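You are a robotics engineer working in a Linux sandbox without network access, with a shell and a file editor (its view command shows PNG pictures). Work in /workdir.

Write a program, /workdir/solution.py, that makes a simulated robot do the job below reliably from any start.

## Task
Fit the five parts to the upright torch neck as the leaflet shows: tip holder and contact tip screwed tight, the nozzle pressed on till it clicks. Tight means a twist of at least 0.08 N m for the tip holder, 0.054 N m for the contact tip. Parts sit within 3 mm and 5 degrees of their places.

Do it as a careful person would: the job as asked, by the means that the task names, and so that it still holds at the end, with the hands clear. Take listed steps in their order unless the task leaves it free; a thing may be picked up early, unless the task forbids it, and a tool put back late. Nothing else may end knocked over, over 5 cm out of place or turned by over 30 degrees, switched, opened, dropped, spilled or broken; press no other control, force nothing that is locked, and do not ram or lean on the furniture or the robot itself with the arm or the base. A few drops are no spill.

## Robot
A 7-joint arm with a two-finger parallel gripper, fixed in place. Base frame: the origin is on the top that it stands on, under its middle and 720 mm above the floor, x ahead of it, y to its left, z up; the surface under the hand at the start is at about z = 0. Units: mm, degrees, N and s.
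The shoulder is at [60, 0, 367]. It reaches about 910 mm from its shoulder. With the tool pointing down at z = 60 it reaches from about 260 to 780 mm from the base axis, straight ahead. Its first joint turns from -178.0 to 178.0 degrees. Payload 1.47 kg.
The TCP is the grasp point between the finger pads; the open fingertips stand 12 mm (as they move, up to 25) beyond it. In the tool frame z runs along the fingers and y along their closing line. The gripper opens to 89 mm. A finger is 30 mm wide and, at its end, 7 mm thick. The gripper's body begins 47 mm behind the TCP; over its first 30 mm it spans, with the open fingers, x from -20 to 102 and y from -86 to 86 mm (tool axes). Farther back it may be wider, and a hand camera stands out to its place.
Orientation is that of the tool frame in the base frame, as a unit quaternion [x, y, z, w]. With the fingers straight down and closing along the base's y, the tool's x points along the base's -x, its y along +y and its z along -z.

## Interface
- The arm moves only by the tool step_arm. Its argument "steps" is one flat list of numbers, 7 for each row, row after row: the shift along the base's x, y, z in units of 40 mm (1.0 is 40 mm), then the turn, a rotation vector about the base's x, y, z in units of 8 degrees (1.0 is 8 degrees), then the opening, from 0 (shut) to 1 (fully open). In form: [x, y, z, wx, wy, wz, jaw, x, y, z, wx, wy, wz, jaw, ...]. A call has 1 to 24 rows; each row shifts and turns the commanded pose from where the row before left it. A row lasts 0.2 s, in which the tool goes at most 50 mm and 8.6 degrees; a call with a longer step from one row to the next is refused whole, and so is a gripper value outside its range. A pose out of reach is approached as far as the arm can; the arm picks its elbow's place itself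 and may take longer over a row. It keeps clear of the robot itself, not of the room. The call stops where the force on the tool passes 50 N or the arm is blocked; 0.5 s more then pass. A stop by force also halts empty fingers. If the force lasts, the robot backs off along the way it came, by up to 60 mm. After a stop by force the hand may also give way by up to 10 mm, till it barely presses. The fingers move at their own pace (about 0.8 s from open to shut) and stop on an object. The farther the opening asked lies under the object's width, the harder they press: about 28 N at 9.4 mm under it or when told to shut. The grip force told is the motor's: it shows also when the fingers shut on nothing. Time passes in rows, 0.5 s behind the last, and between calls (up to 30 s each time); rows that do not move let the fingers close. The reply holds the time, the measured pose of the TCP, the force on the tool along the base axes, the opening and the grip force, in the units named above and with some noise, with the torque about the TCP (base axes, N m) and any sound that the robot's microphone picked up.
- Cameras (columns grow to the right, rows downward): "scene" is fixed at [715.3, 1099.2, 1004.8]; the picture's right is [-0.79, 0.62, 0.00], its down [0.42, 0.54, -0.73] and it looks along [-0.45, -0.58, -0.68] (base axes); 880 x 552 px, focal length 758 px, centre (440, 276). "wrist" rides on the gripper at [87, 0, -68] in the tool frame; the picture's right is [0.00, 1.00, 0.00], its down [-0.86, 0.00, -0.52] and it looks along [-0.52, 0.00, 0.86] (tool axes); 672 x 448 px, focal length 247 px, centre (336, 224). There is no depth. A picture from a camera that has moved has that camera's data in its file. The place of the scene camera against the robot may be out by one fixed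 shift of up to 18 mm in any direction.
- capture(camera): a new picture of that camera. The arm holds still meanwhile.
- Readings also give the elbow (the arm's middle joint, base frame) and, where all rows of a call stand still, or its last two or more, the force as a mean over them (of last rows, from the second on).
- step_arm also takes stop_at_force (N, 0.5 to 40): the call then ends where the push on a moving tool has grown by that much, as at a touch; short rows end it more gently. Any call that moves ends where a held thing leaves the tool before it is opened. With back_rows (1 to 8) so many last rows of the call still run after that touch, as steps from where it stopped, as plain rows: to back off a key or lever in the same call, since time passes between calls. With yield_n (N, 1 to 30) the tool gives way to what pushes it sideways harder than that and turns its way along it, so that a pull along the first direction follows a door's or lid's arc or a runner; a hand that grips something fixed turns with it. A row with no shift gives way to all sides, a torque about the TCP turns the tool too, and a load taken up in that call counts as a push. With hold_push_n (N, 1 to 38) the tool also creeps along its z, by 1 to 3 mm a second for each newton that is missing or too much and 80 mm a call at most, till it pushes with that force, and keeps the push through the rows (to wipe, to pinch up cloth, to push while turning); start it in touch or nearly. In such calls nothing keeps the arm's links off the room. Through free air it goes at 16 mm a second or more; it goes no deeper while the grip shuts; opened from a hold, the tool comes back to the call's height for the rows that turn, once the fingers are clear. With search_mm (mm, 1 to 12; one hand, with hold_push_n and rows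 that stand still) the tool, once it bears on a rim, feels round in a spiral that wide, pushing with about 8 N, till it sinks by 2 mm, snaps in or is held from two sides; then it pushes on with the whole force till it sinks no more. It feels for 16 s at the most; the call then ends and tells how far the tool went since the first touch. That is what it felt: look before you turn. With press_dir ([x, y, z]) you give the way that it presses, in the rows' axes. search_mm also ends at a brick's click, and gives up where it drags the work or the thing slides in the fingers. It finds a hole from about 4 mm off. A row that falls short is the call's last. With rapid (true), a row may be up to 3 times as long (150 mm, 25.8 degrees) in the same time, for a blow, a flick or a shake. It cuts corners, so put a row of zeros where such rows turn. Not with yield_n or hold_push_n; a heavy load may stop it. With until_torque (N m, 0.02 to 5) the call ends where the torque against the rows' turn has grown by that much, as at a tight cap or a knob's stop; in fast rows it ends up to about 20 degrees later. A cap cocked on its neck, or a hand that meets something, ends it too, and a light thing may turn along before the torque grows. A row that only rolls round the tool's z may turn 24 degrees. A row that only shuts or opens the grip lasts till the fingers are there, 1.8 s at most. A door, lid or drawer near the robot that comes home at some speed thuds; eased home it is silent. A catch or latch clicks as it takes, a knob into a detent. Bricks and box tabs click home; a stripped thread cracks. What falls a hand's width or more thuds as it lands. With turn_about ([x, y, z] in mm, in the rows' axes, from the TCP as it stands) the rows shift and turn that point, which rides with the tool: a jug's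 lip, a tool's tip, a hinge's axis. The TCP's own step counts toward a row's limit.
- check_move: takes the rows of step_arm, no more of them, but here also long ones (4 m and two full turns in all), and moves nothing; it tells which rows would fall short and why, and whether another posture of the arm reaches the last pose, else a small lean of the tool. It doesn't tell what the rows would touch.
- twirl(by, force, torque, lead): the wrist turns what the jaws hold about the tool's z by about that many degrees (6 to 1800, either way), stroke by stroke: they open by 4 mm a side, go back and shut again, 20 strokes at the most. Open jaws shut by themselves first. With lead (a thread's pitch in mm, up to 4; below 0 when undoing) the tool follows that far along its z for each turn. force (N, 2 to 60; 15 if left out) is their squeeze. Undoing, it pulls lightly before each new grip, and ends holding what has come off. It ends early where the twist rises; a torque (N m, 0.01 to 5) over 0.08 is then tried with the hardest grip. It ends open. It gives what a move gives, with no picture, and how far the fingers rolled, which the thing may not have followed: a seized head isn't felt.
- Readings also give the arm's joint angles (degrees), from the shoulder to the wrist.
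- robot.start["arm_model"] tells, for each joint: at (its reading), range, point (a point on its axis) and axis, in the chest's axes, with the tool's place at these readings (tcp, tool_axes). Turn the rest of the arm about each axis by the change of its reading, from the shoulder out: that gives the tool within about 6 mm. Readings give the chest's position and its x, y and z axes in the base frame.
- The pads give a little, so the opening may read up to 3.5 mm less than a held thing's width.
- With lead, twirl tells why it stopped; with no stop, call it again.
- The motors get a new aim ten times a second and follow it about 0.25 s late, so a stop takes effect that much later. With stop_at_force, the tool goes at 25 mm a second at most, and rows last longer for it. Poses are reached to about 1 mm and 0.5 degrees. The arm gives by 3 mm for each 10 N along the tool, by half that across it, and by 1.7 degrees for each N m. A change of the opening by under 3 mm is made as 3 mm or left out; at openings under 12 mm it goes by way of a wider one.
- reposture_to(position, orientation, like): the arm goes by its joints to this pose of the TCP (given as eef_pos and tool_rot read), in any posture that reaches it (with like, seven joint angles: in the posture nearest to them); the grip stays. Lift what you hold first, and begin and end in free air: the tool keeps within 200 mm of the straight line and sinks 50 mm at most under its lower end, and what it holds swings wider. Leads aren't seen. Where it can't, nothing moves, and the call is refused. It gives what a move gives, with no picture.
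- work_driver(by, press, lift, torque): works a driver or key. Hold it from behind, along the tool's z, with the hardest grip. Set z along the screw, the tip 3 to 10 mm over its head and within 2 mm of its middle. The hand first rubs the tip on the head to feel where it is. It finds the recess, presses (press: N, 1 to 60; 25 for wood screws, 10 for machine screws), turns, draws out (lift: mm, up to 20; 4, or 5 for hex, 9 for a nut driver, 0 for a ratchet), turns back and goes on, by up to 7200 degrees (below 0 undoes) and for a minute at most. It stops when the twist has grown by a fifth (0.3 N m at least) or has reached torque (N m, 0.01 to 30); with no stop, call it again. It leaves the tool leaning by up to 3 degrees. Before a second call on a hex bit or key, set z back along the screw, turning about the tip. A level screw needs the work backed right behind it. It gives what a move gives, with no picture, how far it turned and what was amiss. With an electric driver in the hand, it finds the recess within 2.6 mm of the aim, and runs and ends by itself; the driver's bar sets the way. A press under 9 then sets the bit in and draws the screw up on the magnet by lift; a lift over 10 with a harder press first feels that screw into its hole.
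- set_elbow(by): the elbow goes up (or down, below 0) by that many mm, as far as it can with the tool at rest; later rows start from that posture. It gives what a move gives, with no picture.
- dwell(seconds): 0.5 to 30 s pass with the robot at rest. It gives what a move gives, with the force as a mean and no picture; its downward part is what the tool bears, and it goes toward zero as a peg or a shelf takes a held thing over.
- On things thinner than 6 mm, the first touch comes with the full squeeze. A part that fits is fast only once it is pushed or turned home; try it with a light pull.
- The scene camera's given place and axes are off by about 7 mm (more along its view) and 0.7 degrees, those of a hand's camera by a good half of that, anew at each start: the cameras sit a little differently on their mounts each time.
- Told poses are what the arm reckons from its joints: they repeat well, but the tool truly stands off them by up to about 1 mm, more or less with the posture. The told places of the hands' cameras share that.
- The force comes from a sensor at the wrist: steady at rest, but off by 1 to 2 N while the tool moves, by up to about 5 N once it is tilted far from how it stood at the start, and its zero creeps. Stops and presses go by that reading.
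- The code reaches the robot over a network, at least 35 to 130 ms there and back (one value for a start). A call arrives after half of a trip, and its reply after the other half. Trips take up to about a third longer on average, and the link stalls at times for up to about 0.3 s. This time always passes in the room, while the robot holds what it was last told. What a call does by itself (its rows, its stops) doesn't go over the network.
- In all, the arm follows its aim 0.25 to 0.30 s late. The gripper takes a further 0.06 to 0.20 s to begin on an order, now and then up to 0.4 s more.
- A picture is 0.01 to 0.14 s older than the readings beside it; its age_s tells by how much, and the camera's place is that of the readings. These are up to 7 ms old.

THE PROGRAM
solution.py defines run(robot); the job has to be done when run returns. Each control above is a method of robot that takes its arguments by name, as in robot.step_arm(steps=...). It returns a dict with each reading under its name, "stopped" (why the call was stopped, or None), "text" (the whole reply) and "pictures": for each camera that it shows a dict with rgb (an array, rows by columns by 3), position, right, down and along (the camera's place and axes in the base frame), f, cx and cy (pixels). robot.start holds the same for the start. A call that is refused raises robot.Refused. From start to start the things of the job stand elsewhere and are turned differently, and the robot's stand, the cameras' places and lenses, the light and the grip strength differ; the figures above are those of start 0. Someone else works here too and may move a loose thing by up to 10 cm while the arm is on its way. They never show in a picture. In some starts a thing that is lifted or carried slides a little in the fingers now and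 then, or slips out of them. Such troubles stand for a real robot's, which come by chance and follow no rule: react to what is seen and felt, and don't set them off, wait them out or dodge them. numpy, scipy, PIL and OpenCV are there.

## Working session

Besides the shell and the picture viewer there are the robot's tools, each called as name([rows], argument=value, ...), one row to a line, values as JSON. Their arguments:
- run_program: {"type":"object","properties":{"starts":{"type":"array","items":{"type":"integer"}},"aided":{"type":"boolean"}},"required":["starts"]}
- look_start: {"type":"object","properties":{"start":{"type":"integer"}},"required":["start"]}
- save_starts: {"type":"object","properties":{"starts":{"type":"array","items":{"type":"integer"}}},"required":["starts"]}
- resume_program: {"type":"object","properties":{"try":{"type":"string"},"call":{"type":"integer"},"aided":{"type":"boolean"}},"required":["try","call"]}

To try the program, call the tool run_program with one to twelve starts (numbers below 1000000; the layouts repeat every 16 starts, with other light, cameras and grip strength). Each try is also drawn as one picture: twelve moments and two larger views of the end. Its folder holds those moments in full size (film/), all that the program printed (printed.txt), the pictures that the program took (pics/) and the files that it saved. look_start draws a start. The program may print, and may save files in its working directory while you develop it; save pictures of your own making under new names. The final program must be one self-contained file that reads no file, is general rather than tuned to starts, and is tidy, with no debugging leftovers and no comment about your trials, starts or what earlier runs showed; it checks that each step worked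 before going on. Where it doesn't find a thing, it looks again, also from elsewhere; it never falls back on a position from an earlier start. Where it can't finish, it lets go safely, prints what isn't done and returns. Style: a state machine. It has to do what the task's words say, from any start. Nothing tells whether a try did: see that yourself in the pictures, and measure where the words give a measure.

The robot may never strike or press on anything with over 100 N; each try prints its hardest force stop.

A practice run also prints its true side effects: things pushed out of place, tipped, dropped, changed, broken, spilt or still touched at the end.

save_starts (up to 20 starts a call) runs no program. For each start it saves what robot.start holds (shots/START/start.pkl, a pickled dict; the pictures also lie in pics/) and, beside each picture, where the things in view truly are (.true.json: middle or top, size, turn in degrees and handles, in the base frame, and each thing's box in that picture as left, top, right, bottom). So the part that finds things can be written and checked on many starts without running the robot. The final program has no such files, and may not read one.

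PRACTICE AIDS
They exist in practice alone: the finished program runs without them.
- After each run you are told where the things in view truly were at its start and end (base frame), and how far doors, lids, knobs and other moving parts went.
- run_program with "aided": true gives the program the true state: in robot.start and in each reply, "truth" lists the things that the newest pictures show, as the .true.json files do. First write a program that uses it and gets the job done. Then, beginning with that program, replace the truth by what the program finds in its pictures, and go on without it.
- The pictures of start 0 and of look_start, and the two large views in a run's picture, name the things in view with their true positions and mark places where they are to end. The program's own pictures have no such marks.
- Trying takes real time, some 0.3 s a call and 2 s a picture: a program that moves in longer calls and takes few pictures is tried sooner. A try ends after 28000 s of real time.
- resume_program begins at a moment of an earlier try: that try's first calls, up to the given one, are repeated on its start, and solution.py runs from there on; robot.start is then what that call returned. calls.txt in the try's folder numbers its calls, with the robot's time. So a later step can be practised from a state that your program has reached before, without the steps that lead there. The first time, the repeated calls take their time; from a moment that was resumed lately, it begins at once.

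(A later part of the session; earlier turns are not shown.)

```bash
cd /workdir/dev; cat losses.py; for g in '020*' '022*' '031*'; do python losses.py "$g" 2>&1 | cut -c1-200; done
```

```text
from lg import *
for d in sorted(glob.glob('/workdir/runs/'+sys.argv[1])):
    try:r=Run(os.path.basename(d))
    except Exception as e: continue
    grab=None
    for k,(n,a,rep) in enumerate(r.log):
        if n=='capture' or not isinstance(rep,dict) or k==0:continue
        held=rep['grip_force']>10 and rep['grip_width']>5
        p,R,_=r.state(k)
        if held and grab is None:
            grab=(k,rep['t'],p,min(('ring','holder','diffuser','contact','nozzle'),key=lambda x:np.linalg.norm(np.array((r.truth(k,x) or {'centre':[9e9]*3})['centre'])-p)))
        lost='left the tool' in (rep['stopped'] or '')
        if grab and lost:
            p0,R0,r0=r.state(k-1);t0=r.truth(k-1,grab[3]);t1=r.truth(k,grab[3])
            later=[r.truth(min(k+j,len(r.log)-1),grab[3]) for j in (4,20)]
            print(os.path.basename(d),grab[3][:4],k,n[:4],f"dt {rep['t']-grab[1]:.1f} call {rep['t']-r0['t']:.1f} from",p0.round(),'to',p.round(),'| part',t0['centre'],t0['tilt'],'->',t1['centre'],t1['tilt'],[x['centre'] for x in later],'rolled',round(np.linalg.norm((np.array(later[1]['centre'])-p)[:2])))
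        if not held: grab=None
020_start1 hold 135 step dt 8.9 call 1.5 from [411. 306. 231.] to [413. 260. 205.] | part [418.0, 302.0, 211.0] 92 -> [503.0, 219.0, 8.0] 90 [[520.0, 283.0, 8.0], [520.0, 283.0, 8.0]] rolled 109
020_start1 cont 300 step dt 1.4 call 1.4 from [315. 105.  29.] to [315. 105.  70.] | part [312.0, 100.0, 6.0] 90 -> [313.0, 101.0, 6.0] 90 [[313.0, 101.0, 6.0], [313.0, 101.0, 6.0]] rolled 4
022_start14 hold 100 step dt 1.9 call 1.9 from [501. 412.  28.] to [501. 412.  73.] | part [509.0, 408.0, 8.0] 90 -> [454.0, 438.0, 8.0] 90 [[454.0, 438.0, 8.0], [469.0, 537.0, 8.0]] rolled 129
022_start14 hold 151 step dt 14.5 call 2.0 from [448. 430.  71.] to [448. 430.  51.] | part [449.0, 430.0, 52.0] 90 -> [448.0, 430.0, 8.0] 90 [[448.0, 430.0, 8.0], [448.0, 430.0, 8.0]] rolled 0
022_start14 nozz 434 step dt 3.4 call 1.2 from [589. 261. 112.] to [573. 260. 142.] | part [588.0, 261.0, 105.0] 0 -> [601.0, 343.0, 17.0] 92 [[600.0, 340.0, 14.0], [600.0, 340.0, 14.0]] rolled 85
031_start2 hold 102 step dt 4.4 call 2.6 from [414. 106.  73.] to [418.  97.  96.] | part [423.0, 108.0, 52.0] 90 -> [432.0, 98.0, 8.0] 90 [[432.0, 98.0, 8.0], [432.0, 98.0, 8.0]] rolled 14
031_start2 cont 315 step dt 6.0 call 4.2 from [224. 348.  74.] to [306. 415. 116.] | part [225.0, 355.0, 51.0] 90 -> [319.0, 441.0, 6.0] 90 [[319.0, 441.0, 6.0], [319.0, 441.0, 6.0]] rolled 29
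031_start2 nozz 550 step dt 141.1 call 1.6 from [447. 124. 110.] to [447. 125.  94.] | part [452.0, 117.0, 56.0] 12 -> [432.0, 79.0, 14.0] 90 [[394.0, 84.0, 14.0], [394.0, 84.0, 14.0]] rolled 67
031_start3 hold 127 step dt 7.2 call 2.7 from [435.  11. 114.] to [454. 109. 128.] | part [438.0, 20.0, 93.0] 90 -> [412.0, 90.0, 8.0] 90 [[412.0, 90.0, 8.0], [412.0, 90.0, 8.0]] rolled 46
031_start3 hold 503 step dt 13.7 call 2.4 from [624. 269.  72.] to [645. 310. 107.] | part [631.0, 258.0, 54.0] 32 -> [651.0, 315.0, 8.0] 90 [[651.0, 315.0, 8.0], [651.0, 315.0, 8.0]] rolled 8
031_start3 nozz 761 step dt 1.7 call 1.7 from [642. 159.  29.] to [641. 158.  72.] | part [639.0, 160.0, 14.0] 90 -> [648.0, 147.0, 14.0] 90 [[648.0, 147.0, 14.0], [648.0, 147.0, 14.0]] rolled 13
031_start3 nozz 800 step dt 14.6 call 2.5 from [642. 187. 188.] to [649. 202. 249.] | part [654.0, 185.0, 179.0] 77 -> [742.0, 193.0, 15.0] 91 [[573.0, 277.0, 14.0], [573.0, 277.0, 14.0]] rolled 107
031_start4 hold 167 step dt 4.7 call 2.9 from [523. 327.  78.] to [517. 270. 180.] | part [523.0, 327.0, 59.0] 0 -> [546.0, 253.0, 8.0] 90 [[546.0, 253.0, 8.0], [546.0, 253.0, 8.0]] rolled 34
031_start4 hold 198 step dt 1.6 call 1.6 from [553. 260.  25.] to [552. 259.  74.] | part [547.0, 253.0, 8.0] 90 -> [545.0, 253.0, 8.0] 90 [[545.0, 253.0, 8.0], [545.0, 253.0, 8.0]] rolled 9
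031_start4 hold 271 step dt 35.8 call 2.2 from [568. 182. 206.] to [546. 111. 243.] | part [578.0, 161.0, 190.0] 14 -> [578.0, 161.0, 190.0] 14 [[578.0, 161.0, 190.0], [578.0, 161.0, 190.0]] rolled 59
031_start4 hold 457 step dt 5.8 call 3.9 from [504. 385.  72.] to [420. 343.  74.] | part [502.0, 395.0, 51.0] 90 -> [426.0, 364.0, 8.0] 90 [[426.0, 364.0, 8.0], [426.0, 364.0, 8.0]] rolled 22
031_start5 nozz 366 step dt 6.0 call 1.5 from [ 547. -331.  186.] to [ 511. -317.  222.] | part [548.0, -330.0, 179.0] 0 -> [496.0, -380.0, 19.0] 102 [[499.0, -374.0, 14.0], [499.0, -374.0, 14.0]] rol
031_start8 cont 248 step dt 17.5 call 2.8 from [334. 570. 318.] to [345. 581. 197.] | part [321.0, 589.0, 311.0] 0 -> [263.0, 709.0, 6.0] 90 [[265.0, 710.0, 6.0], [265.0, 710.0, 6.0]] rolled 152
031_start8 cont 309 step dt 1.4 call 1.4 from [124. 568.  29.] to [125. 568.  68.] | part [124.0, 561.0, 6.0] 90 -> [125.0, 562.0, 6.0] 90 [[125.0, 562.0, 6.0], [125.0, 562.0, 6.0]] rolled 6
031_start8 nozz 434 step dt 9.0 call 2.7 from [152. 669.  78.] to [118. 569.  75.] | part [160.0, 667.0, 62.0] 82 -> [135.0, 559.0, 14.0] 90 [[135.0, 559.0, 14.0], [135.0, 559.0, 14.0]] rolled 20
```

```bash
cd /workdir; ls; ls dev dev/src; wc -l dev/src/*; cat dev/build.sh; cat dev/src/1_base.py
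```

```text
__pycache__
dev
pics
runs
shots
solution.py
start0
dev:
build.sh
c0.py
core.py
e8.py
e9.py
ev1.py
ev2.py
ev3.py
ev4.py
ev5.py
exp_common.py
expbase.py
expn.py
geo.py
hb.py
hb2.py
held.py
k0.py
k1.py
lay0.pkl
lay1.pkl
lay10.pkl
lay11.pkl
lay12.pkl
lay13.pkl
lay14.pkl
lay15.pkl
lay2.pkl
lay3.pkl
lay4.pkl
lay5.pkl
lay6.pkl
lay7.pkl
lay8.pkl
lay9.pkl
lg.py
lib0.py
lib1.py
losses.py
m1.py
m16.py
m2.py
miss.py
mock.py
mont.py
moved.py
p1.py
p2.py
show.sh
slides.py
slides2.py
src
src_v1
summ.py
t1.py
t2.py
t3.py
t4.py
t5.py
t6.py
tt.py
u1.py
u2.py
u3.py
u4.py
u5.py
v1.py
v2.py
vis1.py

dev/src:
1_base.py
2_vision.py
3_room.py
4_arm.py
5_job.py
9_debug.py
  253 dev/src/1_base.py
  367 dev/src/2_vision.py
  167 dev/src/3_room.py
  319 dev/src/4_arm.py
  488 dev/src/5_job.py
   69 dev/src/9_debug.py
 1663 total
cd /workdir; cat dev/src/[1-5]_*.py > dev/core.py
if [ "$1" = final ]; then cp dev/core.py solution.py; else cat dev/core.py dev/src/9_debug.py > solution.py; fi
python -m py_compile solution.py && wc -l solution.py
"""Builds up a welding torch's head: ring, tip holder, diffuser, contact tip and nozzle.

Lengths are in mm, angles in degrees, forces in N and twists in N m, all in the base frame.
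"""
import functools
import itertools
from typing import NamedTuple

import cv2
import numpy as np
from scipy.optimize import least_squares
from scipy.spatial.transform import Rotation

UP = np.array([0.0, 0.0, 1.0])


class Setback(Exception):
    """A step did not go as planned; the job may go on after a fresh look."""


class Snag(Setback):
    """A setback that may come from how the arm went about it, so that another way is to be preferred."""


# ---------------------------------------------------------------- geometry

def level(heading):
    """The level unit vector with this heading."""
    return np.array([np.cos(np.radians(heading)), np.sin(np.radians(heading)), 0.0])


def heading_of(vector):
    return float(np.degrees(np.arctan2(vector[1], vector[0])))


def at_height(point, z):
    return np.array([point[0], point[1], z], float)


def turn(rotvec):
    return Rotation.from_rotvec(rotvec, degrees=True).as_matrix()


def unit(vectors):
    return vectors / (np.linalg.norm(vectors, axis=-1, keepdims=True) + 1e-9)


def across(axis):
    """Two unit vectors square to the axis; the first one is level."""
    first = unit(np.cross(UP, axis)) if abs(axis[2]) < 0.999 else unit(np.cross([0, 1.0, 0], axis))
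    return first, np.cross(axis, first)


@functools.lru_cache(maxsize=4096)
def tool(heading, tilt=0.0, roll=0.0):
    """Fingers down, the camera looking toward `heading`; `tilt` raises the camera."""
    return turn([0, 0, heading]) @ turn([roll, 0, 0]) @ turn([0, 180 + tilt, 0])


def box_points(box, spacing):
    """Points on the faces of the box (x0, x1, y0, y1, z0, z1)."""
    ticks = [np.linspace(a, b, int(np.ceil((b - a) / spacing)) + 1) for a, b in zip(box[::2], box[1::2])]
    points = np.array(list(itertools.product(*ticks)))
    return points[((points == box[::2]) | (points == box[1::2])).any(1)]


def box_distance(points, box):
    gaps = np.maximum(np.array(box[::2]) - points, points - np.array(box[1::2]))
    return np.linalg.norm(np.maximum(gaps, 0), axis=-1) + np.minimum(gaps.max(-1), 0)


def post_distance(points, centre, radius, top):
    side = np.hypot(points[..., 0] - centre[0], points[..., 1] - centre[1]) - radius
    above = points[..., 2] - top
    return np.hypot(np.maximum(side, 0), np.maximum(above, 0)) + np.minimum(np.maximum(side, above), 0)


# ---------------------------------------------------------------- the parts

class Pose(NamedTuple):
    """A round thing's middle, and its axis from the end that goes down to the end that goes up."""
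    centre: np.ndarray
    axis: np.ndarray

    @property
    def lying(self):
        return abs(self.axis[2]) < 0.7

    @property
    def upright(self):
        return self.axis[2] >= 0.7

    def reversed(self):
        return Pose(self.centre, -self.axis)


class Part(NamedTuple):
    name: str
    colour: str
    pieces: tuple           # convex stretches of the outline, as (height, radius) pairs
    bore: float = 0.0       # radius of the hole that one can see through
    two_way: bool = False   # either end may go down
    mirrors: bool = False   # when it stands, its side takes on the bench's colour
    grip: tuple = (0, 0)    # the stretch that the pads can hold
    hold: float = 0.0       # the TCP over the lower end, when held from above
    rim: float = 0.0        # height at which the lower end meets the torch when it is off centre
    seat: float = 0.0       # height at which the lower end comes to rest
    home: float = 0.0       # height of the lower end when it is fitted
    pitch: float = 0.0      # of its thread
    twist: float = 0.0      # the least at which it counts as tight

    @property
    def length(self):
        return self.pieces[-1][-1][0]

    @property
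    def radius(self):
        return max(radius for piece in self.pieces for _, radius in piece)

    def standing(self, place, floor=0.0):
        return Pose(at_height(place, floor + self.length / 2), UP)

    def circle(self, pose, height, radius, count=36):
        first, second = across(pose.axis)
        angles = np.linspace(0, 2 * np.pi, count, endpoint=False)[:, None]
        middle = pose.centre + (height - self.length / 2) * pose.axis
        return middle + radius * (np.cos(angles) * first + np.sin(angles) * second)

    def solids(self, pose, count=36):
        """One cloud of points for each convex piece."""
        return [np.concatenate([self.circle(pose, *ring, count) for ring in piece]) for piece in self.pieces]


RING = Part("insulating ring", "grey", (((0, 14), (12, 14)),), bore=11.3, two_way=True,
            grip=(0, 12), hold=27, rim=111, seat=85, home=85)
HOLDER = Part("tip holder", "brass", (((0, 7.2), (0.8, 7.9), (28, 7.9)),), bore=4,
              grip=(0, 28), hold=33, rim=120, seat=115.5, home=111, pitch=1.5, twist=0.08)
DIFFUSER = Part("gas diffuser", "pink", (((0, 11), (20, 11)),), bore=8.5, two_way=True,
                grip=(0, 20), hold=28, rim=139, seat=111, home=111)
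TIP = Part("contact tip", "copper", (((0, 3.1), (0.6, 3.6), (7, 3.6)), ((6.2, 5.9), (24.5, 5.9), (33, 3.8))),
           grip=(6.2, 24.5), hold=35, rim=139, seat=136.5, home=132.8, pitch=1.25, twist=0.054)
NOZZLE = Part("gas nozzle", "grey", (((0, 13), (1, 14), (44, 14), (72, 11)),), bore=9, mirrors=True,
              grip=(0, 44), hold=42, rim=131, seat=105, home=97)
PARTS = (RING, HOLDER, DIFFUSER, TIP, NOZZLE)

NECK = Part("torch neck", "brass", (((0, 10.8), (25, 10.8), (26, 9.9)), ((25, 4.5), (34, 4.5), (35, 3.6))),
            home=85)
PLATE = (-60, 60, -45, 45, -10, 6)
PEDESTAL = (-26, 26, -27, 27, 0, 43)
PLATFORM = (-140, 137, -118, 222, 66, 101)
LEAFLET_HALF_WIDTH, LEAFLET_FOOT, LEAFLET_RIDGE, LEAFLET_HEIGHT = 210, 96, -47, 265


# ---------------------------------------------------------------- the robot's shape

LINKS = np.array([[60, 0, 367], [60, 0, 367], [60, 0, 660], [112.5, 0, 660],
                  [35, 0, 1002.5], [35, 0, 1002.5], [-41, 0, 1099.5], [-41, 0, 1249.3]])
SHOULDER = LINKS[0]
LOWEST = np.array([-170, -110, -170, 5, -168, -85, -166.0])
HIGHEST = np.array([170, 112, 170, 160, 168, 170, 166.0])
WRIST_FLIP = 163.0
FULL_OPENING = 89.0
PAD_HALF_WIDTH = 15.0
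CAMERA_PLACE = np.array([87.0, 0.0, -68.0])
CAMERA_BODY = (68, 102, -18, 18, -90, -47)
PALM = (-21, 21, -55, 55, -90, -45)
HAND_BACK = (-38, 38, -50, 50, -150, -90)


def forward(joints):
    """Places and frames of the seven joints and of the tool, for rows of joint angles."""
    angles = np.radians(joints)
    frame, place = np.tile(np.eye(3), (len(angles), 1, 1)), np.tile(SHOULDER, (len(angles), 1))
    places, frames = np.empty((len(angles), 8, 3)), np.empty((len(angles), 8, 3, 3))
    for j in range(7):
        cos, sin = np.cos(angles[:, j, None]), np.sin(angles[:, j, None])
        a, b = (2, 0) if j % 2 else (0, 1)
        frame[:, :, a], frame[:, :, b] = (cos * frame[:, :, a] + sin * frame[:, :, b],
                                          cos * frame[:, :, b] - sin * frame[:, :, a])
        places[:, j], frames[:, j] = place, frame
        place = place + frame @ (LINKS[j + 1] - LINKS[j])
    places[:, 7], frames[:, 7] = place, frame * [-1, -1, 1]
    return places, frames


def inverse(positions, rotations, seeds):
    """Joint angles near the seeds for these tool poses, and which of them reach theirs within the joints' ranges."""
    joints = np.array(seeds, float)
    weight = np.tile([1, 1, 0.3, 1, 1, 1, 1.0], (len(joints), 1))
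    for _ in range(45):
        places, frames = forward(joints)
        slip = Rotation.from_matrix(rotations @ frames[:, 7].transpose(0, 2, 1)).as_rotvec()
        error = np.c_[(positions - places[:, 7]) / 300, slip]
        size = np.linalg.norm(error, axis=1)
        if size.max() < 1e-4:
            break
        axes = np.stack([frames[:, j, :, 1 if j % 2 else 2] for j in range(7)], 1)
        rates = np.concatenate([np.cross(axes, places[:, 7:] - places[:, :7]) / 300, axes], 2) * weight[..., None]
        damped = rates.transpose(0, 2, 1) @ rates + np.eye(6) * (1e-4 + 0.02 * size ** 2)[:, None, None]
        step = np.degrees(rates @ np.linalg.solve(damped, error[..., None]))[..., 0] * weight
        joints += step * np.minimum(1, 25 / (abs(step).max(1, keepdims=True) + 1e-9))
        joints[:, 4] = np.clip(joints[:, 4], -WRIST_FLIP, WRIST_FLIP)
        weight[:, 4] = np.where(abs(joints[:, 4]) == WRIST_FLIP, 0.02, 1)
    return joints, (size < 2e-3) & ((joints > LOWEST) & (joints < HIGHEST)).all(1)


def seed_postures(positions, rotations):
    """Five ways to hold the wrist for each pose, as starting points for `inverse`."""
    seeds = np.array([[heading_of(position - SHOULDER), 25, 0, 120, roll, bend, 0]
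                      for position in positions
                      for roll, bend in ((0, 30), (85, 65), (-85, 65), (150, 30), (-150, 30))], float)
    missing = forward(seeds)[1][:, 7].transpose(0, 2, 1) @ np.repeat(rotations, 5, 0)
    seeds[:, 6] = np.degrees(np.arctan2(missing[:, 1, 0] - missing[:, 0, 1], missing[:, 0, 0] + missing[:, 1, 1]))
    return seeds


def awkwardness(joints):
    """How far these postures are from an upright elbow and from easy joint angles."""
    strain = np.maximum(abs(joints[:, [3, 6]]) - [150, 140], 0) @ [0.6, 0.3]
    return 0.3 * abs(joints[:, 2]) + 0.04 * abs(joints[:, 4]) + 0.1 * np.maximum(-joints[:, 5], 0) + strain


def arm_balls(joints):
    """Middles and radii of balls that cover the forearm and the wrist."""
    places, frames = forward(joints)
    forearm = [places[:, 4] - back * frames[:, 4, :, 2] for back in (0, 70, 140, 210, 280)]
    wrist = [places[:, 6] - back * frames[:, 6, :, 2] for back in (0, 50, 97)]
    return np.stack(forearm + wrist + [places[:, 3]], 1), np.array([85, 85, 75, 60, 60, 46, 48, 56, 85])


def fingertip(opening):
    """How far the fingertips stand beyond the TCP."""
    return np.sqrt(55 ** 2 - (opening / 2 - 9) ** 2) - 29.9


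def finger_boxes(opening):
    half, end = opening / 2, fingertip(opening)
    boxes = [(-15, 15, half, half + 7.5, end - 20, end),
             (-15, 15, half, half + 13, end - 38, end - 20),
             (-17, 17, half + 1, half + 25, end - 52, end - 38),
             (-17, 17, min(half + 2, 16), half + 40, -90, end - 52)]
    return boxes + [(x0, x1, -y1, -y0, z0, z1) for x0, x1, y0, y1, z0, z1 in boxes]


@functools.lru_cache(maxsize=None)
def hand_points(opening):
    """Points on the hand in tool axes, and the extra room that each is to be given."""
    fingers = [box_points(box, 7.5 if box[5] > -5 else 14) for box in finger_boxes(opening)]
    body = [box_points(box, 24) for box in (PALM, HAND_BACK, CAMERA_BODY)]
    points = np.concatenate(fingers + body)
    return points, np.where(points[:, 2] < -45, 5.0, 0.0)
```

```bash
cd /workdir; cat dev/src/2_vision.py
```

```text
# ---------------------------------------------------------------- pictures

def blur(image, sigma):
    return cv2.GaussianBlur(image, (0, 0), sigma)


def ramp(values, zero, one):
    return np.clip((values - zero) / (one - zero), 0, 1)


def sample(image, pixels):
    """The image at these (column, row) places; 0 outside it."""
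    flat = np.clip(pixels, -1e4, 1e4).astype(np.float32).reshape(-1, 2)
    grid = np.resize(flat, (len(flat) // 512 + 1, 512, 2))
    values = cv2.remap(image, grid, None, cv2.INTER_LINEAR).reshape((-1,) + image.shape[2:])
    return values[:len(flat)].reshape(pixels.shape[:-1] + image.shape[2:])


def fill_hull(image, pixels, value=1):
    hull = cv2.convexHull(np.round(np.clip(pixels, -2e4, 2e4) * 16).astype(np.int32))
    cv2.fillConvexPoly(image, hull, value, shift=4)


def grow(mask, reach):
    kernel = cv2.getStructuringElement(cv2.MORPH_ELLIPSE, (2 * reach + 1,) * 2)
    return cv2.dilate(mask.astype(np.uint8), kernel) > 0


class View:
    """A picture with its camera. Colours are judged against the bench's green."""

    def __init__(self, picture):
        self.rgb = picture["rgb"].astype(np.float32)
        self.focal = picture["f"]
        self.middle = np.array([picture["cx"], picture["cy"]]) - 0.5
        self.told_place = np.array(picture["position"], float)
        self.told_axes = Rotation.from_matrix(np.c_[picture["right"], picture["down"], picture["along"]]).as_matrix()
        self.place, self.axes = self.told_place, self.told_axes
        self.seen = np.ones(self.rgb.shape[:2], np.float32)

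        log = np.log(blur(self.rgb, 0.7) + 4)
        red, blue = log[..., 0] - log[..., 1], log[..., 2] - log[..., 1]
        green = (red < -0.12) & (blue < -0.08) & (self.rgb[..., 1] > 40)
        if green.mean() < 0.02:
            green[:], self.seen[:] = True, 0
        red, blue = red - np.median(red[green]), blue - np.median(blue[green])
        light = log[..., 1] - np.median(log[..., 1][green])
        copper = ramp(red + 0.45 * blue, 0.26, 0.34)
        grey = ramp(red, 0.42, 0.36) * ramp(blue, -0.09, -0.03) * ramp(blue - red, 0.05, 0.0)
        self.colours = {
            "bench": ramp(abs(blur(red, 1)), 0.11, 0.07) * ramp(abs(blur(blue, 1)), 0.10, 0.06),
            "plate": ramp(blue - red, -0.02, 0.03) * ramp(blue, 0.07, 0.12) * ramp(light, 0.4, 0.2),
            "white": grey * ramp(red, 0.09, 0.15) * ramp(light, -0.4, -0.1),
            "grey": np.maximum(grey * ramp(red, 0.05, 0.11), ramp(light, -1.1, -1.4)),
            "pink": ramp(red, 0.31, 0.39) * ramp(blue, 0.0, 0.06),
            "brass": ramp(blue, -0.14, -0.26) * ramp(red, 0.05, 0.15) * (1 - copper),
            "copper": ramp(red, 0.25, 0.4) * ramp(blue, 0.05, -0.01) * copper,
        }

    def correct(self, mount, offset):
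        """Applies the camera's error on its mount (shift and turn) and its offset in the base frame."""
        self.place = self.told_place - offset + self.told_axes @ mount[:3]
        self.axes = self.told_axes @ turn(mount[3:])

    def project(self, points):
        local = (points - self.place) @ self.axes
        return self.middle + self.focal * local[..., :2] / np.maximum(local[..., 2:], 0.01)

    def lift(self, pixels, z=0.0):
        flat = (np.asarray(pixels, float) - self.middle) / self.focal
        rays = np.concatenate([flat, np.ones(flat.shape[:-1] + (1,))], -1) @ self.axes.T
        return self.place + rays * (z - self.place[2]) / rays[..., 2:]

    def scale(self, point):
        """Pixels per mm at this point."""
        return self.focal / max((point - self.place) @ self.axes[:, 2], 1)

    def hide(self, solids):
        """Marks the pixels that show these convex clouds of points as telling nothing."""
        mask = np.zeros(self.seen.shape, np.uint8)
        for points in solids:
            ahead = points[(points - self.place) @ self.axes[:, 2] > 5]
            if len(ahead):
                fill_hull(mask, self.project(ahead))
        self.seen[grow(mask, 2)] = 0

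    def hide_expanses(self):
        """Likewise for the floor, the wall and other grey things that are far larger than a part."""
        grey = (self.colours["grey"] > 0.5).view(np.uint8)
        self.seen[grow(cv2.morphologyEx(grey, cv2.MORPH_OPEN, np.ones((41, 41), np.uint8)), 2)] = 0

    def shows(self, colour, points):
        """How much each point is seen in this colour, and how much it is seen at all."""
        pixels = self.project(points)
        seen = sample(self.seen, pixels)
        return sample(self.colours[colour], pixels) * seen, seen

    def share(self, colour, points):
        hits, seen = self.shows(colour, points)
        return hits.sum() / max(seen.sum(), 0.3 * seen.size)


def calibrate(views, centre, offset):
    """The wrist camera's error on its mount: with it, the bench's grain lines up in all views."""
    ticks = np.arange(-280.0, 280.0)
    grid = np.stack(np.meshgrid(ticks + centre[0], ticks + centre[1], [0.0]), -1)[:, :, 0]
    mount, half = np.zeros(6), 24

    def grain(view):
        pixels = view.project(grid)
        bench = ~grow(view.colours["bench"] * view.seen < 0.3, 2)
        valid = (~grow(sample(bench.astype(np.float32), pixels) < 0.99, 3)).astype(np.float32)
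        shade = sample(np.log(view.rgb.mean(2) + 4), pixels) * valid
        fine, coarse = (blur(shade, sigma) / (blur(valid, sigma) + 1e-6) for sigma in (1.2, 5))
        return np.clip((fine - coarse) * valid, -0.05, 0.05), valid

    def vertex(before, top, after):
        return 0.5 * (before - after) / (before + after - 2 * top - 1e-9)

    def match(first, second, reach):
        overlap = cv2.blur(first[1] * second[1], (2 * half + 1,) * 2)
        wide = half + reach
        for y, x in itertools.product(range(wide, len(ticks) - wide, 32), repeat=2):
            if overlap[y, x] > 0.85:
                fit = cv2.matchTemplate(second[0][y - wide:y + wide + 1, x - wide:x + wide + 1],
                                        first[0][y - half:y + half + 1, x - half:x + half + 1], cv2.TM_CCOEFF_NORMED)
                _, top, _, (i, j) = cv2.minMaxLoc(fit)
                if top > 0.35 and 0 < min(i, j) and max(i, j) < 2 * reach:
                    shift = [i - reach + vertex(*fit[j, i - 1:i + 2]), j - reach + vertex(*fit[j - 1:j + 2, i]), 0]
                    yield grid[y, x], grid[y, x] + shift

    def gaps(trial, pairs):
        for view in views:
            view.correct(trial, offset)
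        misses = [(a.lift(in_a) - b.lift(in_b))[:, :2].ravel() for a, in_a, b, in_b in pairs]
        return np.concatenate(misses + [trial / [30, 30, 30, 3, 3, 3]])

    for reach in (24, 5, 3):
        gaps(mount, [])
        grains, pairs = [grain(view) for view in views], []
        for i, j in itertools.combinations(range(len(views)), 2):
            twins = np.array(list(match(grains[i], grains[j], reach)))
            if len(twins):
                pairs.append((views[i], views[i].project(twins[:, 0]), views[j], views[j].project(twins[:, 1])))
        for loss, scale in (("soft_l1", 1.0), ("cauchy", 0.5)):
            mount = least_squares(gaps, mount, loss=loss, f_scale=scale, args=(pairs,)).x
    misses = abs(gaps(mount, pairs))
    if len(misses) < 100 or np.median(misses) > 0.6:
        raise Setback("the wrist camera's pictures do not line up")
    return mount


# ---------------------------------------------------------------- finding round things

def templates(view, part, pose):
    """Masks, centred on the part's middle, of where its colour is to be seen and of a band around it."""
    anchor = view.project(pose.centre)
    solids = [view.project(points) - anchor for points in part.solids(pose, 20)]
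    band = 2 + max(3, round(3.5 * view.scale(pose.centre)))
    half = np.ceil(abs(np.concatenate(solids)).max(0)).astype(int) + band + 1
    inside, lower, upper = np.zeros((3, 2 * half[1] + 1, 2 * half[0] + 1), np.uint8)
    for pixels in solids:
        fill_hull(inside, pixels * (1 - 0.4 / np.linalg.norm(pixels, axis=1, keepdims=True)) + half)
    around = grow(inside, band) & ~grow(inside, 2)
    if part.mirrors and not pose.lying:
        top = part.length * pose.upright
        fill_hull(upper, view.project(part.circle(pose, top, part.bore + 1.5, 20)) - anchor + half)
        return upper > 0, around
    if part.bore:
        for mask, height in ((lower, 0), (upper, part.length)):
            fill_hull(mask, view.project(part.circle(pose, height, part.bore, 20)) - anchor + half)
    return inside > lower * upper, around


def likeness(view, part, pose, places):
    """How much the picture looks like the part, moved to each of the places, and how much of it would be seen."""
    if not 0.1 < view.scale(pose.centre) < 6 or abs(view.project(pose.centre) / view.middle - 1).max() > 1:
        return np.zeros((2, len(places)))
    solid, around = templates(view, part, pose)
    half, pixels = np.array(solid.shape[::-1]) // 2, view.project(places)
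    corner = np.floor(pixels.min(0))
    shift = np.c_[np.eye(2), half - corner]
    size = (np.ceil(pixels.max(0)) - corner + 2 * half + 2).astype(int).tolist()
    seen = cv2.warpAffine(view.seen, shift, size)
    colour = cv2.warpAffine(view.colours[part.colour], shift, size) * seen
    within, beside, visible = (sample(cv2.matchTemplate(image, mask / np.float32(max(mask.sum(), 1)), cv2.TM_CCORR),
                                      pixels - corner)
                               for image, mask in ((colour, solid), (colour, around), (seen, solid | around)))
    within, beside = np.clip([within, beside] / np.maximum(visible, 0.01), 0, 1)
    return np.array([np.sqrt(within) * (1 - beside), ramp(visible, 0.4, 0.9)])


def match(views, part, poses, reach):
    """Slides the part over the bench, up to `reach` from each pose; gives the score and pose that suit all views best."""
    ticks = np.linspace(-reach, reach, 2 * min(round(reach / 0.7), 20) + 1)
    shifts = np.stack(np.meshgrid(ticks, ticks, [0.0]), -1).reshape(-1, 3)
    best = (0.0, poses[0])
    for pose in poses:
        fits, weights = np.stack([likeness(view, part, pose, pose.centre + shifts) for view in views], 1)
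        scores = ((fits * weights).sum(0) / np.maximum(weights.sum(0), min(len(views), 2) * 0.8)) ** 2
        if scores.max() > best[0]:
            best = (float(scores.max()), Pose(pose.centre + shifts[scores.argmax()], pose.axis))
    return best


def contour(view, part, pose):
    """Points of the part that lie on its outline in the picture, with the outward directions there."""
    solids = part.solids(pose)
    shapes = [view.project(points).astype(np.float32) for points in solids]
    hulls = [cv2.convexHull(shape, returnPoints=False)[:, 0] for shape in shapes]
    points, normals = [], []
    for k, hull in enumerate(hulls):
        loop = np.r_[hull, hull[0]]
        steps = np.diff(shapes[k][loop], axis=0)
        path = np.r_[0, np.cumsum(np.linalg.norm(steps, axis=1))]
        stops = np.arange(0.5, path[-1], max(1.5, path[-1] / 120))
        found = np.stack([np.interp(stops, path, column) for column in solids[k][loop].T], 1)
        outward = unit(steps[np.searchsorted(path, stops) - 1][:, ::-1] * [1, -1])
        keep = np.ones(len(found), bool)
        for other in set(range(len(hulls))) - {k}:
            keep &= [cv2.pointPolygonTest(shapes[other][hulls[other]], tuple(pixel), True) < -1
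                     for pixel in view.project(found).tolist()]
        points.append(found[keep])
        normals.append(outward[keep])
    return np.concatenate(points), np.concatenate(normals)


def edge_offsets(view, pixels, normals):
    """How far outward of each pixel the colour changes, whatever the shading; NaN where it doesn't."""
    steps = np.arange(-4, 4.01, 0.25)
    lines = pixels[:, None] + steps[:, None] * normals[:, None]
    sideways = (normals[:, ::-1] * [1, -1])[:, None]
    colours = sum(sample(view.rgb, lines + k * sideways) for k in (-1, 0, 1)) / 3
    colours = np.concatenate([colours, np.full(lines.shape[:2] + (1,), 8.0)], 2)
    inner, outer = unit(colours[:, :5].mean(1)), colours[:, -5:].mean(1)
    change = outer - inner * (outer * inner).sum(1, keepdims=True)
    contrast = (change ** 2).sum(1)
    mix = np.clip((colours * change[:, None]).sum(2) / (contrast[:, None] + 1e-6), -0.3, 1.3)[:, 4:-4]
    k = np.minimum(np.cumsum(mix - 0.5, 1).argmin(1), mix.shape[1] - 2)
    before, after = mix[np.arange(len(k)), k], mix[np.arange(len(k)), k + 1]
    offsets = steps[4 + k] + 0.25 * np.clip((0.5 - before) / np.maximum(after - before, 1e-6), 0, 1)
    return np.where((contrast > 6) & (abs(offsets) < 2.8), offsets, np.nan)


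def refine(views, part, pose, freedoms):
    """Fits the part's outline to the pictures' edges; gives the pose and the misfit (0 to 1).

    Each freedom is a shift and a turn (six numbers), about as large as the pose may be out that way.
    """
    freedoms = np.array(freedoms, float)
    moved = np.zeros(len(freedoms))
    for tolerance in (1.0, 0.7, 0.5, 0.35, 0.3, 0.3):
        rates, misses = [], []
        for view in views:
            points, normals = contour(view, part, pose)
            pixels, scale = view.project(points), view.scale(pose.centre)
            seen = sample(view.seen, pixels + 3 * normals) > 0.99
            motion = freedoms[:, None, :3] + np.cross(np.radians(freedoms[:, None, 3:]), points - pose.centre)
            rate = ((view.project(points + 0.01 * motion) - pixels) * normals).sum(2).T * 100
            rates.append(rate[seen] / scale)
            misses.append(edge_offsets(view, pixels, normals)[seen] / scale)
        rates, misses = np.concatenate(rates), np.nan_to_num(np.concatenate(misses), nan=1e3)
        weights = 1 / (1 + (misses / tolerance) ** 2) ** 2
        step = np.linalg.solve(rates.T * weights @ rates + np.eye(len(moved)), rates.T @ (weights * misses) - moved)
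        moved += step
        pose = Pose(pose.centre + step @ freedoms[:, :3], turn(step @ freedoms[:, 3:]) @ pose.axis)
    return pose, (float(np.minimum(abs(misses), 1).mean()) if len(misses) > 7 else 1.0)


def band_contrast(view, pose):
    """Above 0 where the tip holder's dark band is at the pose's lower end."""
    def yellow(heights):
        shades = []
        for height in heights:
            points = HOLDER.circle(pose, height, HOLDER.radius)
            outward = unit(points - points.mean(0))
            facing = (unit(view.place - points) * outward).sum(1)
            colour = np.log(sample(view.rgb, view.project(points[facing > 0.6 * facing.max()])) + 4)
            shades.append(np.mean(colour[:, 0] - colour[:, 2]) if len(colour) else 0.0)
        return min(shades)

    heights = np.arange(2, 4.1, 0.5)
    return yellow(HOLDER.length - heights) - yellow(heights)


def measure_slide(view, part, pose, slides):
    """The pose of a held, upright part that may have slid by about one of these heights; None if none fits."""
    sideways = 0.3 * view.axes[:, 0]
    fits = [refine([view], part, Pose(pose.centre + slide * UP, pose.axis), [[0, 0, 3, 0, 0, 0], [*sideways, 0, 0, 0]])
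            for slide in slides]
    fitted, misfit = min(fits, key=lambda fit: fit[1])
    return Pose(at_height(pose.centre, fitted.centre[2]), pose.axis) if misfit < 0.6 else None


def spot_neck(view):
    """The likeliest place of the neck in a picture (brass over a dark plate on green), with a score."""
    _, _, stats, middles = cv2.connectedComponentsWithStats(grow(view.colours["brass"] * view.seen > 0.5, 1).view(np.uint8))
    ways = np.array([level(heading) for heading in range(0, 360, 10)])
    best = (0.0, None)
    for pixel in middles[1:][stats[1:, 4] > 25]:
        place = at_height(view.lift(pixel, 104), 0)
        if 200 < np.linalg.norm((place - SHOULDER)[:2]) < 850 and (place - view.place) @ view.axes[:, 2] > 0:
            plate = view.share("plate", np.r_[place + 30 * ways, place + 42 * ways] + 6 * UP)
            score = plate * view.share("bench", np.r_[place + 85 * ways, place + 100 * ways])
            best = max(best, (score, place), key=lambda entry: entry[0])
    return best


def climb(score, start, steps):
    """Pattern search for the best of a few parameters, with steps that halve."""
    best, steps = np.array(start, float), np.array(steps, float)
    moves = np.array(list(itertools.product((0, -1, 1), repeat=len(best))))
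    for _ in range(4):
        for _ in range(6):
            choice = int(np.argmax(score(best + moves * steps)))
            best = best + moves[choice] * steps
            if choice == 0:
                break
        steps /= 2
    return best


def placed(points, placings):
    """The points as they lie for each row of (x, y, heading)."""
    placings = np.atleast_2d(placings)
    turns = turn(np.outer(placings[:, 2], UP))
    return points @ turns.transpose(0, 2, 1) + (placings * [1, 1, 0])[:, None]


def fit_plate(views, neck):
    """(x, y, heading) of the stand's plate."""
    inside, outside = box_points((-56, 56, -41, 41, 6, 6), 4), box_points((-64, 64, -49, 49, 6, 6), 4)
    inside = inside[(abs(inside[:, 0]) == 56) | (abs(inside[:, 1]) == 41)]
    outside = outside[(abs(outside[:, 0]) == 64) | (abs(outside[:, 1]) == 49)]

    def score(placings):
        return sum(view.shows("bench", placed(outside, placings))[0].mean(1)
                   - view.shows("bench", placed(inside, placings))[0].mean(1) for view in views)

    trials = np.array([[neck[0], neck[1], heading] for heading in range(0, 180, 3)])
    return climb(score, trials[score(trials).argmax()], (2, 2, 2))


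def fit_leaflet(views, neck):
    """(x, y, heading that it faces) of the leaflet, or None where it isn't seen."""
    sideways, upward = np.meshgrid(np.arange(-246, 247, 12.0), np.arange(-0.13, 1.0, 0.04))
    sideways, upward = sideways.ravel(), upward.ravel()
    face = np.c_[LEAFLET_FOOT + upward * (LEAFLET_RIDGE - LEAFLET_FOOT), sideways,
                 np.maximum(upward, 0) * LEAFLET_HEIGHT]
    face[:, 0] -= np.minimum(upward, 0) * 150
    on_sheet = (abs(sideways) < LEAFLET_HALF_WIDTH) & (upward > 0)
    rim = (abs(sideways) > LEAFLET_HALF_WIDTH - 40) | (upward < 0.13)
    face, on_sheet = face[rim], on_sheet[rim]

    def score(placings):
        points = placed(face, placings)
        return sum((view.shows("white", points)[0] - view.shows("bench", points)[0]) @ np.where(on_sheet, 1, -1)
                   for view in views) / len(face)

    trials = np.array([[*(neck + far * level(way))[:2], way + 180 + skew] for way in range(0, 360, 8)
                       for far in range(240, 520, 35) for skew in range(-45, 46, 15)])
    scores = np.concatenate([score(batch) for batch in np.array_split(trials, 10)])
    fits = np.array([climb(score, trial, (20, 20, 6)) for trial in trials[np.argsort(-scores)[:4]]])
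    scores = score(fits)
    return fits[scores.argmax()] if scores.max() > 0.35 else None
```

```bash
cd /workdir; cat dev/src/3_room.py
```

```text
# ---------------------------------------------------------------- what is where

class Room:
    """The fixed things as simple solids, and the loose ones as layers that no picture has seen through."""
    CELL, REACH = 2.0, 520.0
    LAYERS = ((1.5, 10.0), (10.0, 16.0), (16.0, 22.0), (22.0, 30.0))   # height tested, and the layer's top

    def __init__(self):
        self.neck = self.plate = self.leaflet = self.wall = self.cells = self.filled = self.fields = None
        self.torch_top = NECK.home + NECK.length

    def furnish(self, plate, leaflet):
        """The wall is square to the plate, and behind both the leaflet and the robot's platform."""
        self.plate, self.leaflet = plate, leaflet
        normal = min((level(plate[2] + angle) for angle in (0, 90, 180, 270)), key=lambda way: way @ level(leaflet[2]))
        self.wall = normal, (np.concatenate(self.fixed_solids()) @ normal).max()

    def local(self, points, placing):
        return (points - [placing[0], placing[1], 0]) @ turn([0, 0, placing[2]])

    def off_plate(self, points):
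        """How far outside the plate's edge these points are, seen from above."""
        return box_distance(self.local(points * [1, 1, 0], self.plate), PLATE[:4] + (-99, 99))

    def fixed_solids(self):
        """Clouds of points for the fixed things that can stand between the camera and the bench."""
        wide, foot = LEAFLET_HALF_WIDTH + 8, LEAFLET_FOOT + 6
        ridge = np.linspace([LEAFLET_RIDGE, -wide, LEAFLET_HEIGHT], [LEAFLET_RIDGE, wide, LEAFLET_HEIGHT], 12)
        wedge = np.linspace(np.r_[ridge * [0, 1, 0] + [foot, 0, 0], ridge * [0, 1, 0] - [foot, 0, 0]],
                            np.r_[ridge, ridge], 8)
        return [box_points(PLATFORM, 40), placed(wedge.reshape(-1, 3), self.leaflet)[0]]

    def torch_solids(self):
        pole = Part("", "", (((0, 14.5), (self.torch_top, 14.5)),))
        return [placed(box_points(PEDESTAL, 60), self.plate)[0]] + pole.solids(pole.standing(self.neck))

    def forget_loose_things(self):
        ticks = np.arange(-self.REACH, self.REACH, self.CELL)
        self.cells = np.stack(np.meshgrid(ticks + self.neck[0], ticks + self.neck[1], [0.0]), -1)[:, :, 0]
        self.filled = np.ones((len(self.LAYERS),) + self.cells.shape[:2], bool)
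        self.fields = None

    def carve(self, view):
        """Clears the cells through which the picture shows the bench or the plate."""
        on_plate = np.zeros(view.seen.shape, np.uint8)
        fill_hull(on_plate, view.project(placed(box_points(PLATE[:4] + (0, 6), 200), self.plate)[0]))
        bare = np.maximum(view.colours["bench"], grow(on_plate, 2) * view.colours["plate"]) * view.seen
        for layer, (height, _) in zip(self.filled, self.LAYERS):
            layer[layer] = sample(bare, view.project(self.cells[layer] + height * UP)) < 0.7
        self.fields = None

    def mark(self, place, radius, filled):
        self.filled[:, np.linalg.norm((self.cells - place)[..., :2], axis=2) < radius] = filled
        self.fields = None

    def leave_out(self, part, pose):
        """Takes the part that is being handled off the obstacles."""
        reach = part.length / 2 - part.radius / 2
        for step in np.linspace(-reach, reach, 9) if pose.lying else [0]:
            self.mark(pose.centre + step * pose.axis, 1.15 * part.radius + 5, False)

    def loose_distance(self, points):
        if self.fields is None:
            specks = np.ones((2, 2), np.uint8)
            layers = [cv2.morphologyEx(layer.view(np.uint8), cv2.MORPH_OPEN, specks) for layer in self.filled]
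            self.fields = [(cv2.distanceTransform(1 - layer, cv2.DIST_L2, 5) - 0.5) * self.CELL for layer in layers]
        where = (points - self.cells[0, 0])[..., :2] / self.CELL
        return np.min([np.hypot(np.maximum(sample(field, where), 0), np.maximum(points[..., 2] - top, 0))
                       for field, (_, top) in zip(self.fields, self.LAYERS)], 0)

    def fixed_distance(self, points):
        gaps = [box_distance(points, PLATFORM), post_distance(points, (0, 0), 125, 70),
                post_distance(points, SHOULDER, 80, 440), post_distance(points, (-85, 165), 50, 2000)]
        if self.leaflet is None:
            return np.min(gaps + [points[..., 2] - LEAFLET_HEIGHT], 0)
        x, y, z = np.moveaxis(self.local(points, self.leaflet), -1, 0)
        slope = unit(np.array([LEAFLET_HEIGHT, LEAFLET_FOOT - LEAFLET_RIDGE]))
        leaflet = np.max([slope[0] * (x - LEAFLET_FOOT) + slope[1] * z, -x - LEAFLET_FOOT,
                          abs(y) - LEAFLET_HALF_WIDTH, z - LEAFLET_HEIGHT], 0) - 6
        local = self.local(points, self.plate)
        return np.min(gaps + [leaflet, self.wall[1] - points @ self.wall[0], box_distance(local, PLATE) + 1,
                              box_distance(local, PEDESTAL), post_distance(points, self.neck, 15, self.torch_top)], 0)

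    def distance(self, points):
        """From each point to the nearest thing other than the bench's top."""
        gaps = self.fixed_distance(points)
        return gaps if self.filled is None else np.minimum(gaps, self.loose_distance(points))

    def bench_area(self):
        """The cells inside the outline of all the bare bench that has been seen."""
        bare = ~grow(self.filled[0], 4)
        count, labels, stats, _ = cv2.connectedComponentsWithStats(bare.view(np.uint8))
        area = np.zeros(bare.shape, np.uint8)
        if count > 1:
            fill_hull(area, np.argwhere(labels == 1 + stats[1:, 4].argmax())[:, ::-1])
        return area > 0

    def resting_poses(self, part, place, headings, reach):
        """How the part can rest within `reach` of the place: standing or lying, on the bench or the plate."""
        off = self.off_plate(place)
        poses = []
        for floor in [0.0] * int(off > -reach) + [PLATE[5]] * int(off < reach):
            poses += [part.standing(place, floor)]
            poses += [Pose(at_height(place, floor + part.radius), level(heading)) for heading in headings]
        return poses

    def leaning_poses(self, part, pose):
        """The lying pose, and next to the plate also those with one end up on its edge."""
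        if not self.touches_plate(part, pose, margin=5):
            return [pose]
        slopes = np.array([-1.5, -1, 1, 1.5]) * min(PLATE[5] / part.length, 0.25)
        return [pose] + [Pose(at_height(pose.centre, part.radius + abs(slope) * part.length / 2.5),
                              unit(at_height(pose.axis, slope))) for slope in slopes]

    def touches_plate(self, part, pose, margin=2):
        spine = pose.centre + np.linspace(-0.5, 0.5, 9)[:, None] * part.length * pose.axis
        return self.off_plate(spine).min() < margin

    def candidates(self, part, views):
        """Poses at which the views agree on something with the part's colour and shape, the best first."""
        cells, pitch = self.cells[::2, ::2], 2 * self.CELL
        in_reach = (grow(self.bench_area(), 4)[::2, ::2] & (np.linalg.norm((cells - SHOULDER)[..., :2], axis=2) < 820)
                    & (self.fixed_distance(cells + 90 * UP) > 0))
        votes = np.zeros(in_reach.shape, np.float32)
        for height in [min(part.radius, part.length / 2)] + [part.length] * part.mirrors:
            hits, seen = np.sum([view.shows(part.colour, cells[in_reach] + height * UP) for view in views], 0)
            votes[in_reach] = np.maximum(votes[in_reach], (hits / np.maximum(seen, 1.5)) ** 2)
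        votes, found = blur(votes, 0.7 * part.radius / pitch), []
        for _ in range(16):
            _, top, _, (column, row) = cv2.minMaxLoc(votes)
            if top < 0.04:
                break
            cv2.circle(votes, (column, row), int(24 / pitch), 0, -1)
            reach, place = 12 + part.length / 4, cells[row, column]
            nearest = sorted(views, key=lambda view: -view.scale(place) * view.shows(part.colour, place[None])[1][0])
            score, pose = match(nearest[:4], part, self.resting_poses(part, place, range(0, 180, 15), 0.1), reach)
            if all(score > other_score or np.linalg.norm(pose.centre - other.centre) > 25 for other_score, other in found):
                found = [entry for entry in found if np.linalg.norm(pose.centre - entry[1].centre) > 25] + [(score, pose)]
        return sorted(found, key=lambda entry: -entry[0])

    def identify(self, views, part, place, reach):
        """The part's pose near this place in close views: (score, pose, how sure its way round is)."""
        score, pose = match(views, part, self.resting_poses(part, place, range(0, 360, 15), 12), reach)
        ways = [pose, pose.reversed()]
        if pose.lying:
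            for k, way in enumerate(ways):
                swivels = [Pose(way.centre, turn(angle * UP) @ way.axis) for angle in range(-8, 9, 4)]
                found, ways[k] = match(views, part, sum((self.leaning_poses(part, each) for each in swivels), []), 5)
                score = max(score, found)
        (pose, misfit), (other, other_misfit) = (self.fit(views, part, way) for way in ways)
        if part.two_way:
            return score, pose if pose.lying else Pose(pose.centre, UP), 1.0
        if part is HOLDER:
            lead = np.mean([band_contrast(view, pose) for view in views]) / 0.15
        else:
            lead = (other_misfit - misfit) / 0.05
        return score, pose if lead > 0 else other, abs(lead)

    def fit(self, views, part, pose):
        """Sharpens a pose on the bench; a single view cannot tell how it leans on the plate's edge."""
        freedoms = [[5, 0, 0, 0, 0, 0], [0, 5, 0, 0, 0, 0]]
        if pose.lying:
            freedoms.append([0, 0, 0, 0, 0, 10])
            if len(views) > 1 and self.touches_plate(part, pose):
                freedoms += [[0, 0, 2, 0, 0, 0], [0, 0, 0, *(8 * across(pose.axis)[0])]]
        return refine(views, part, pose, freedoms)
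```

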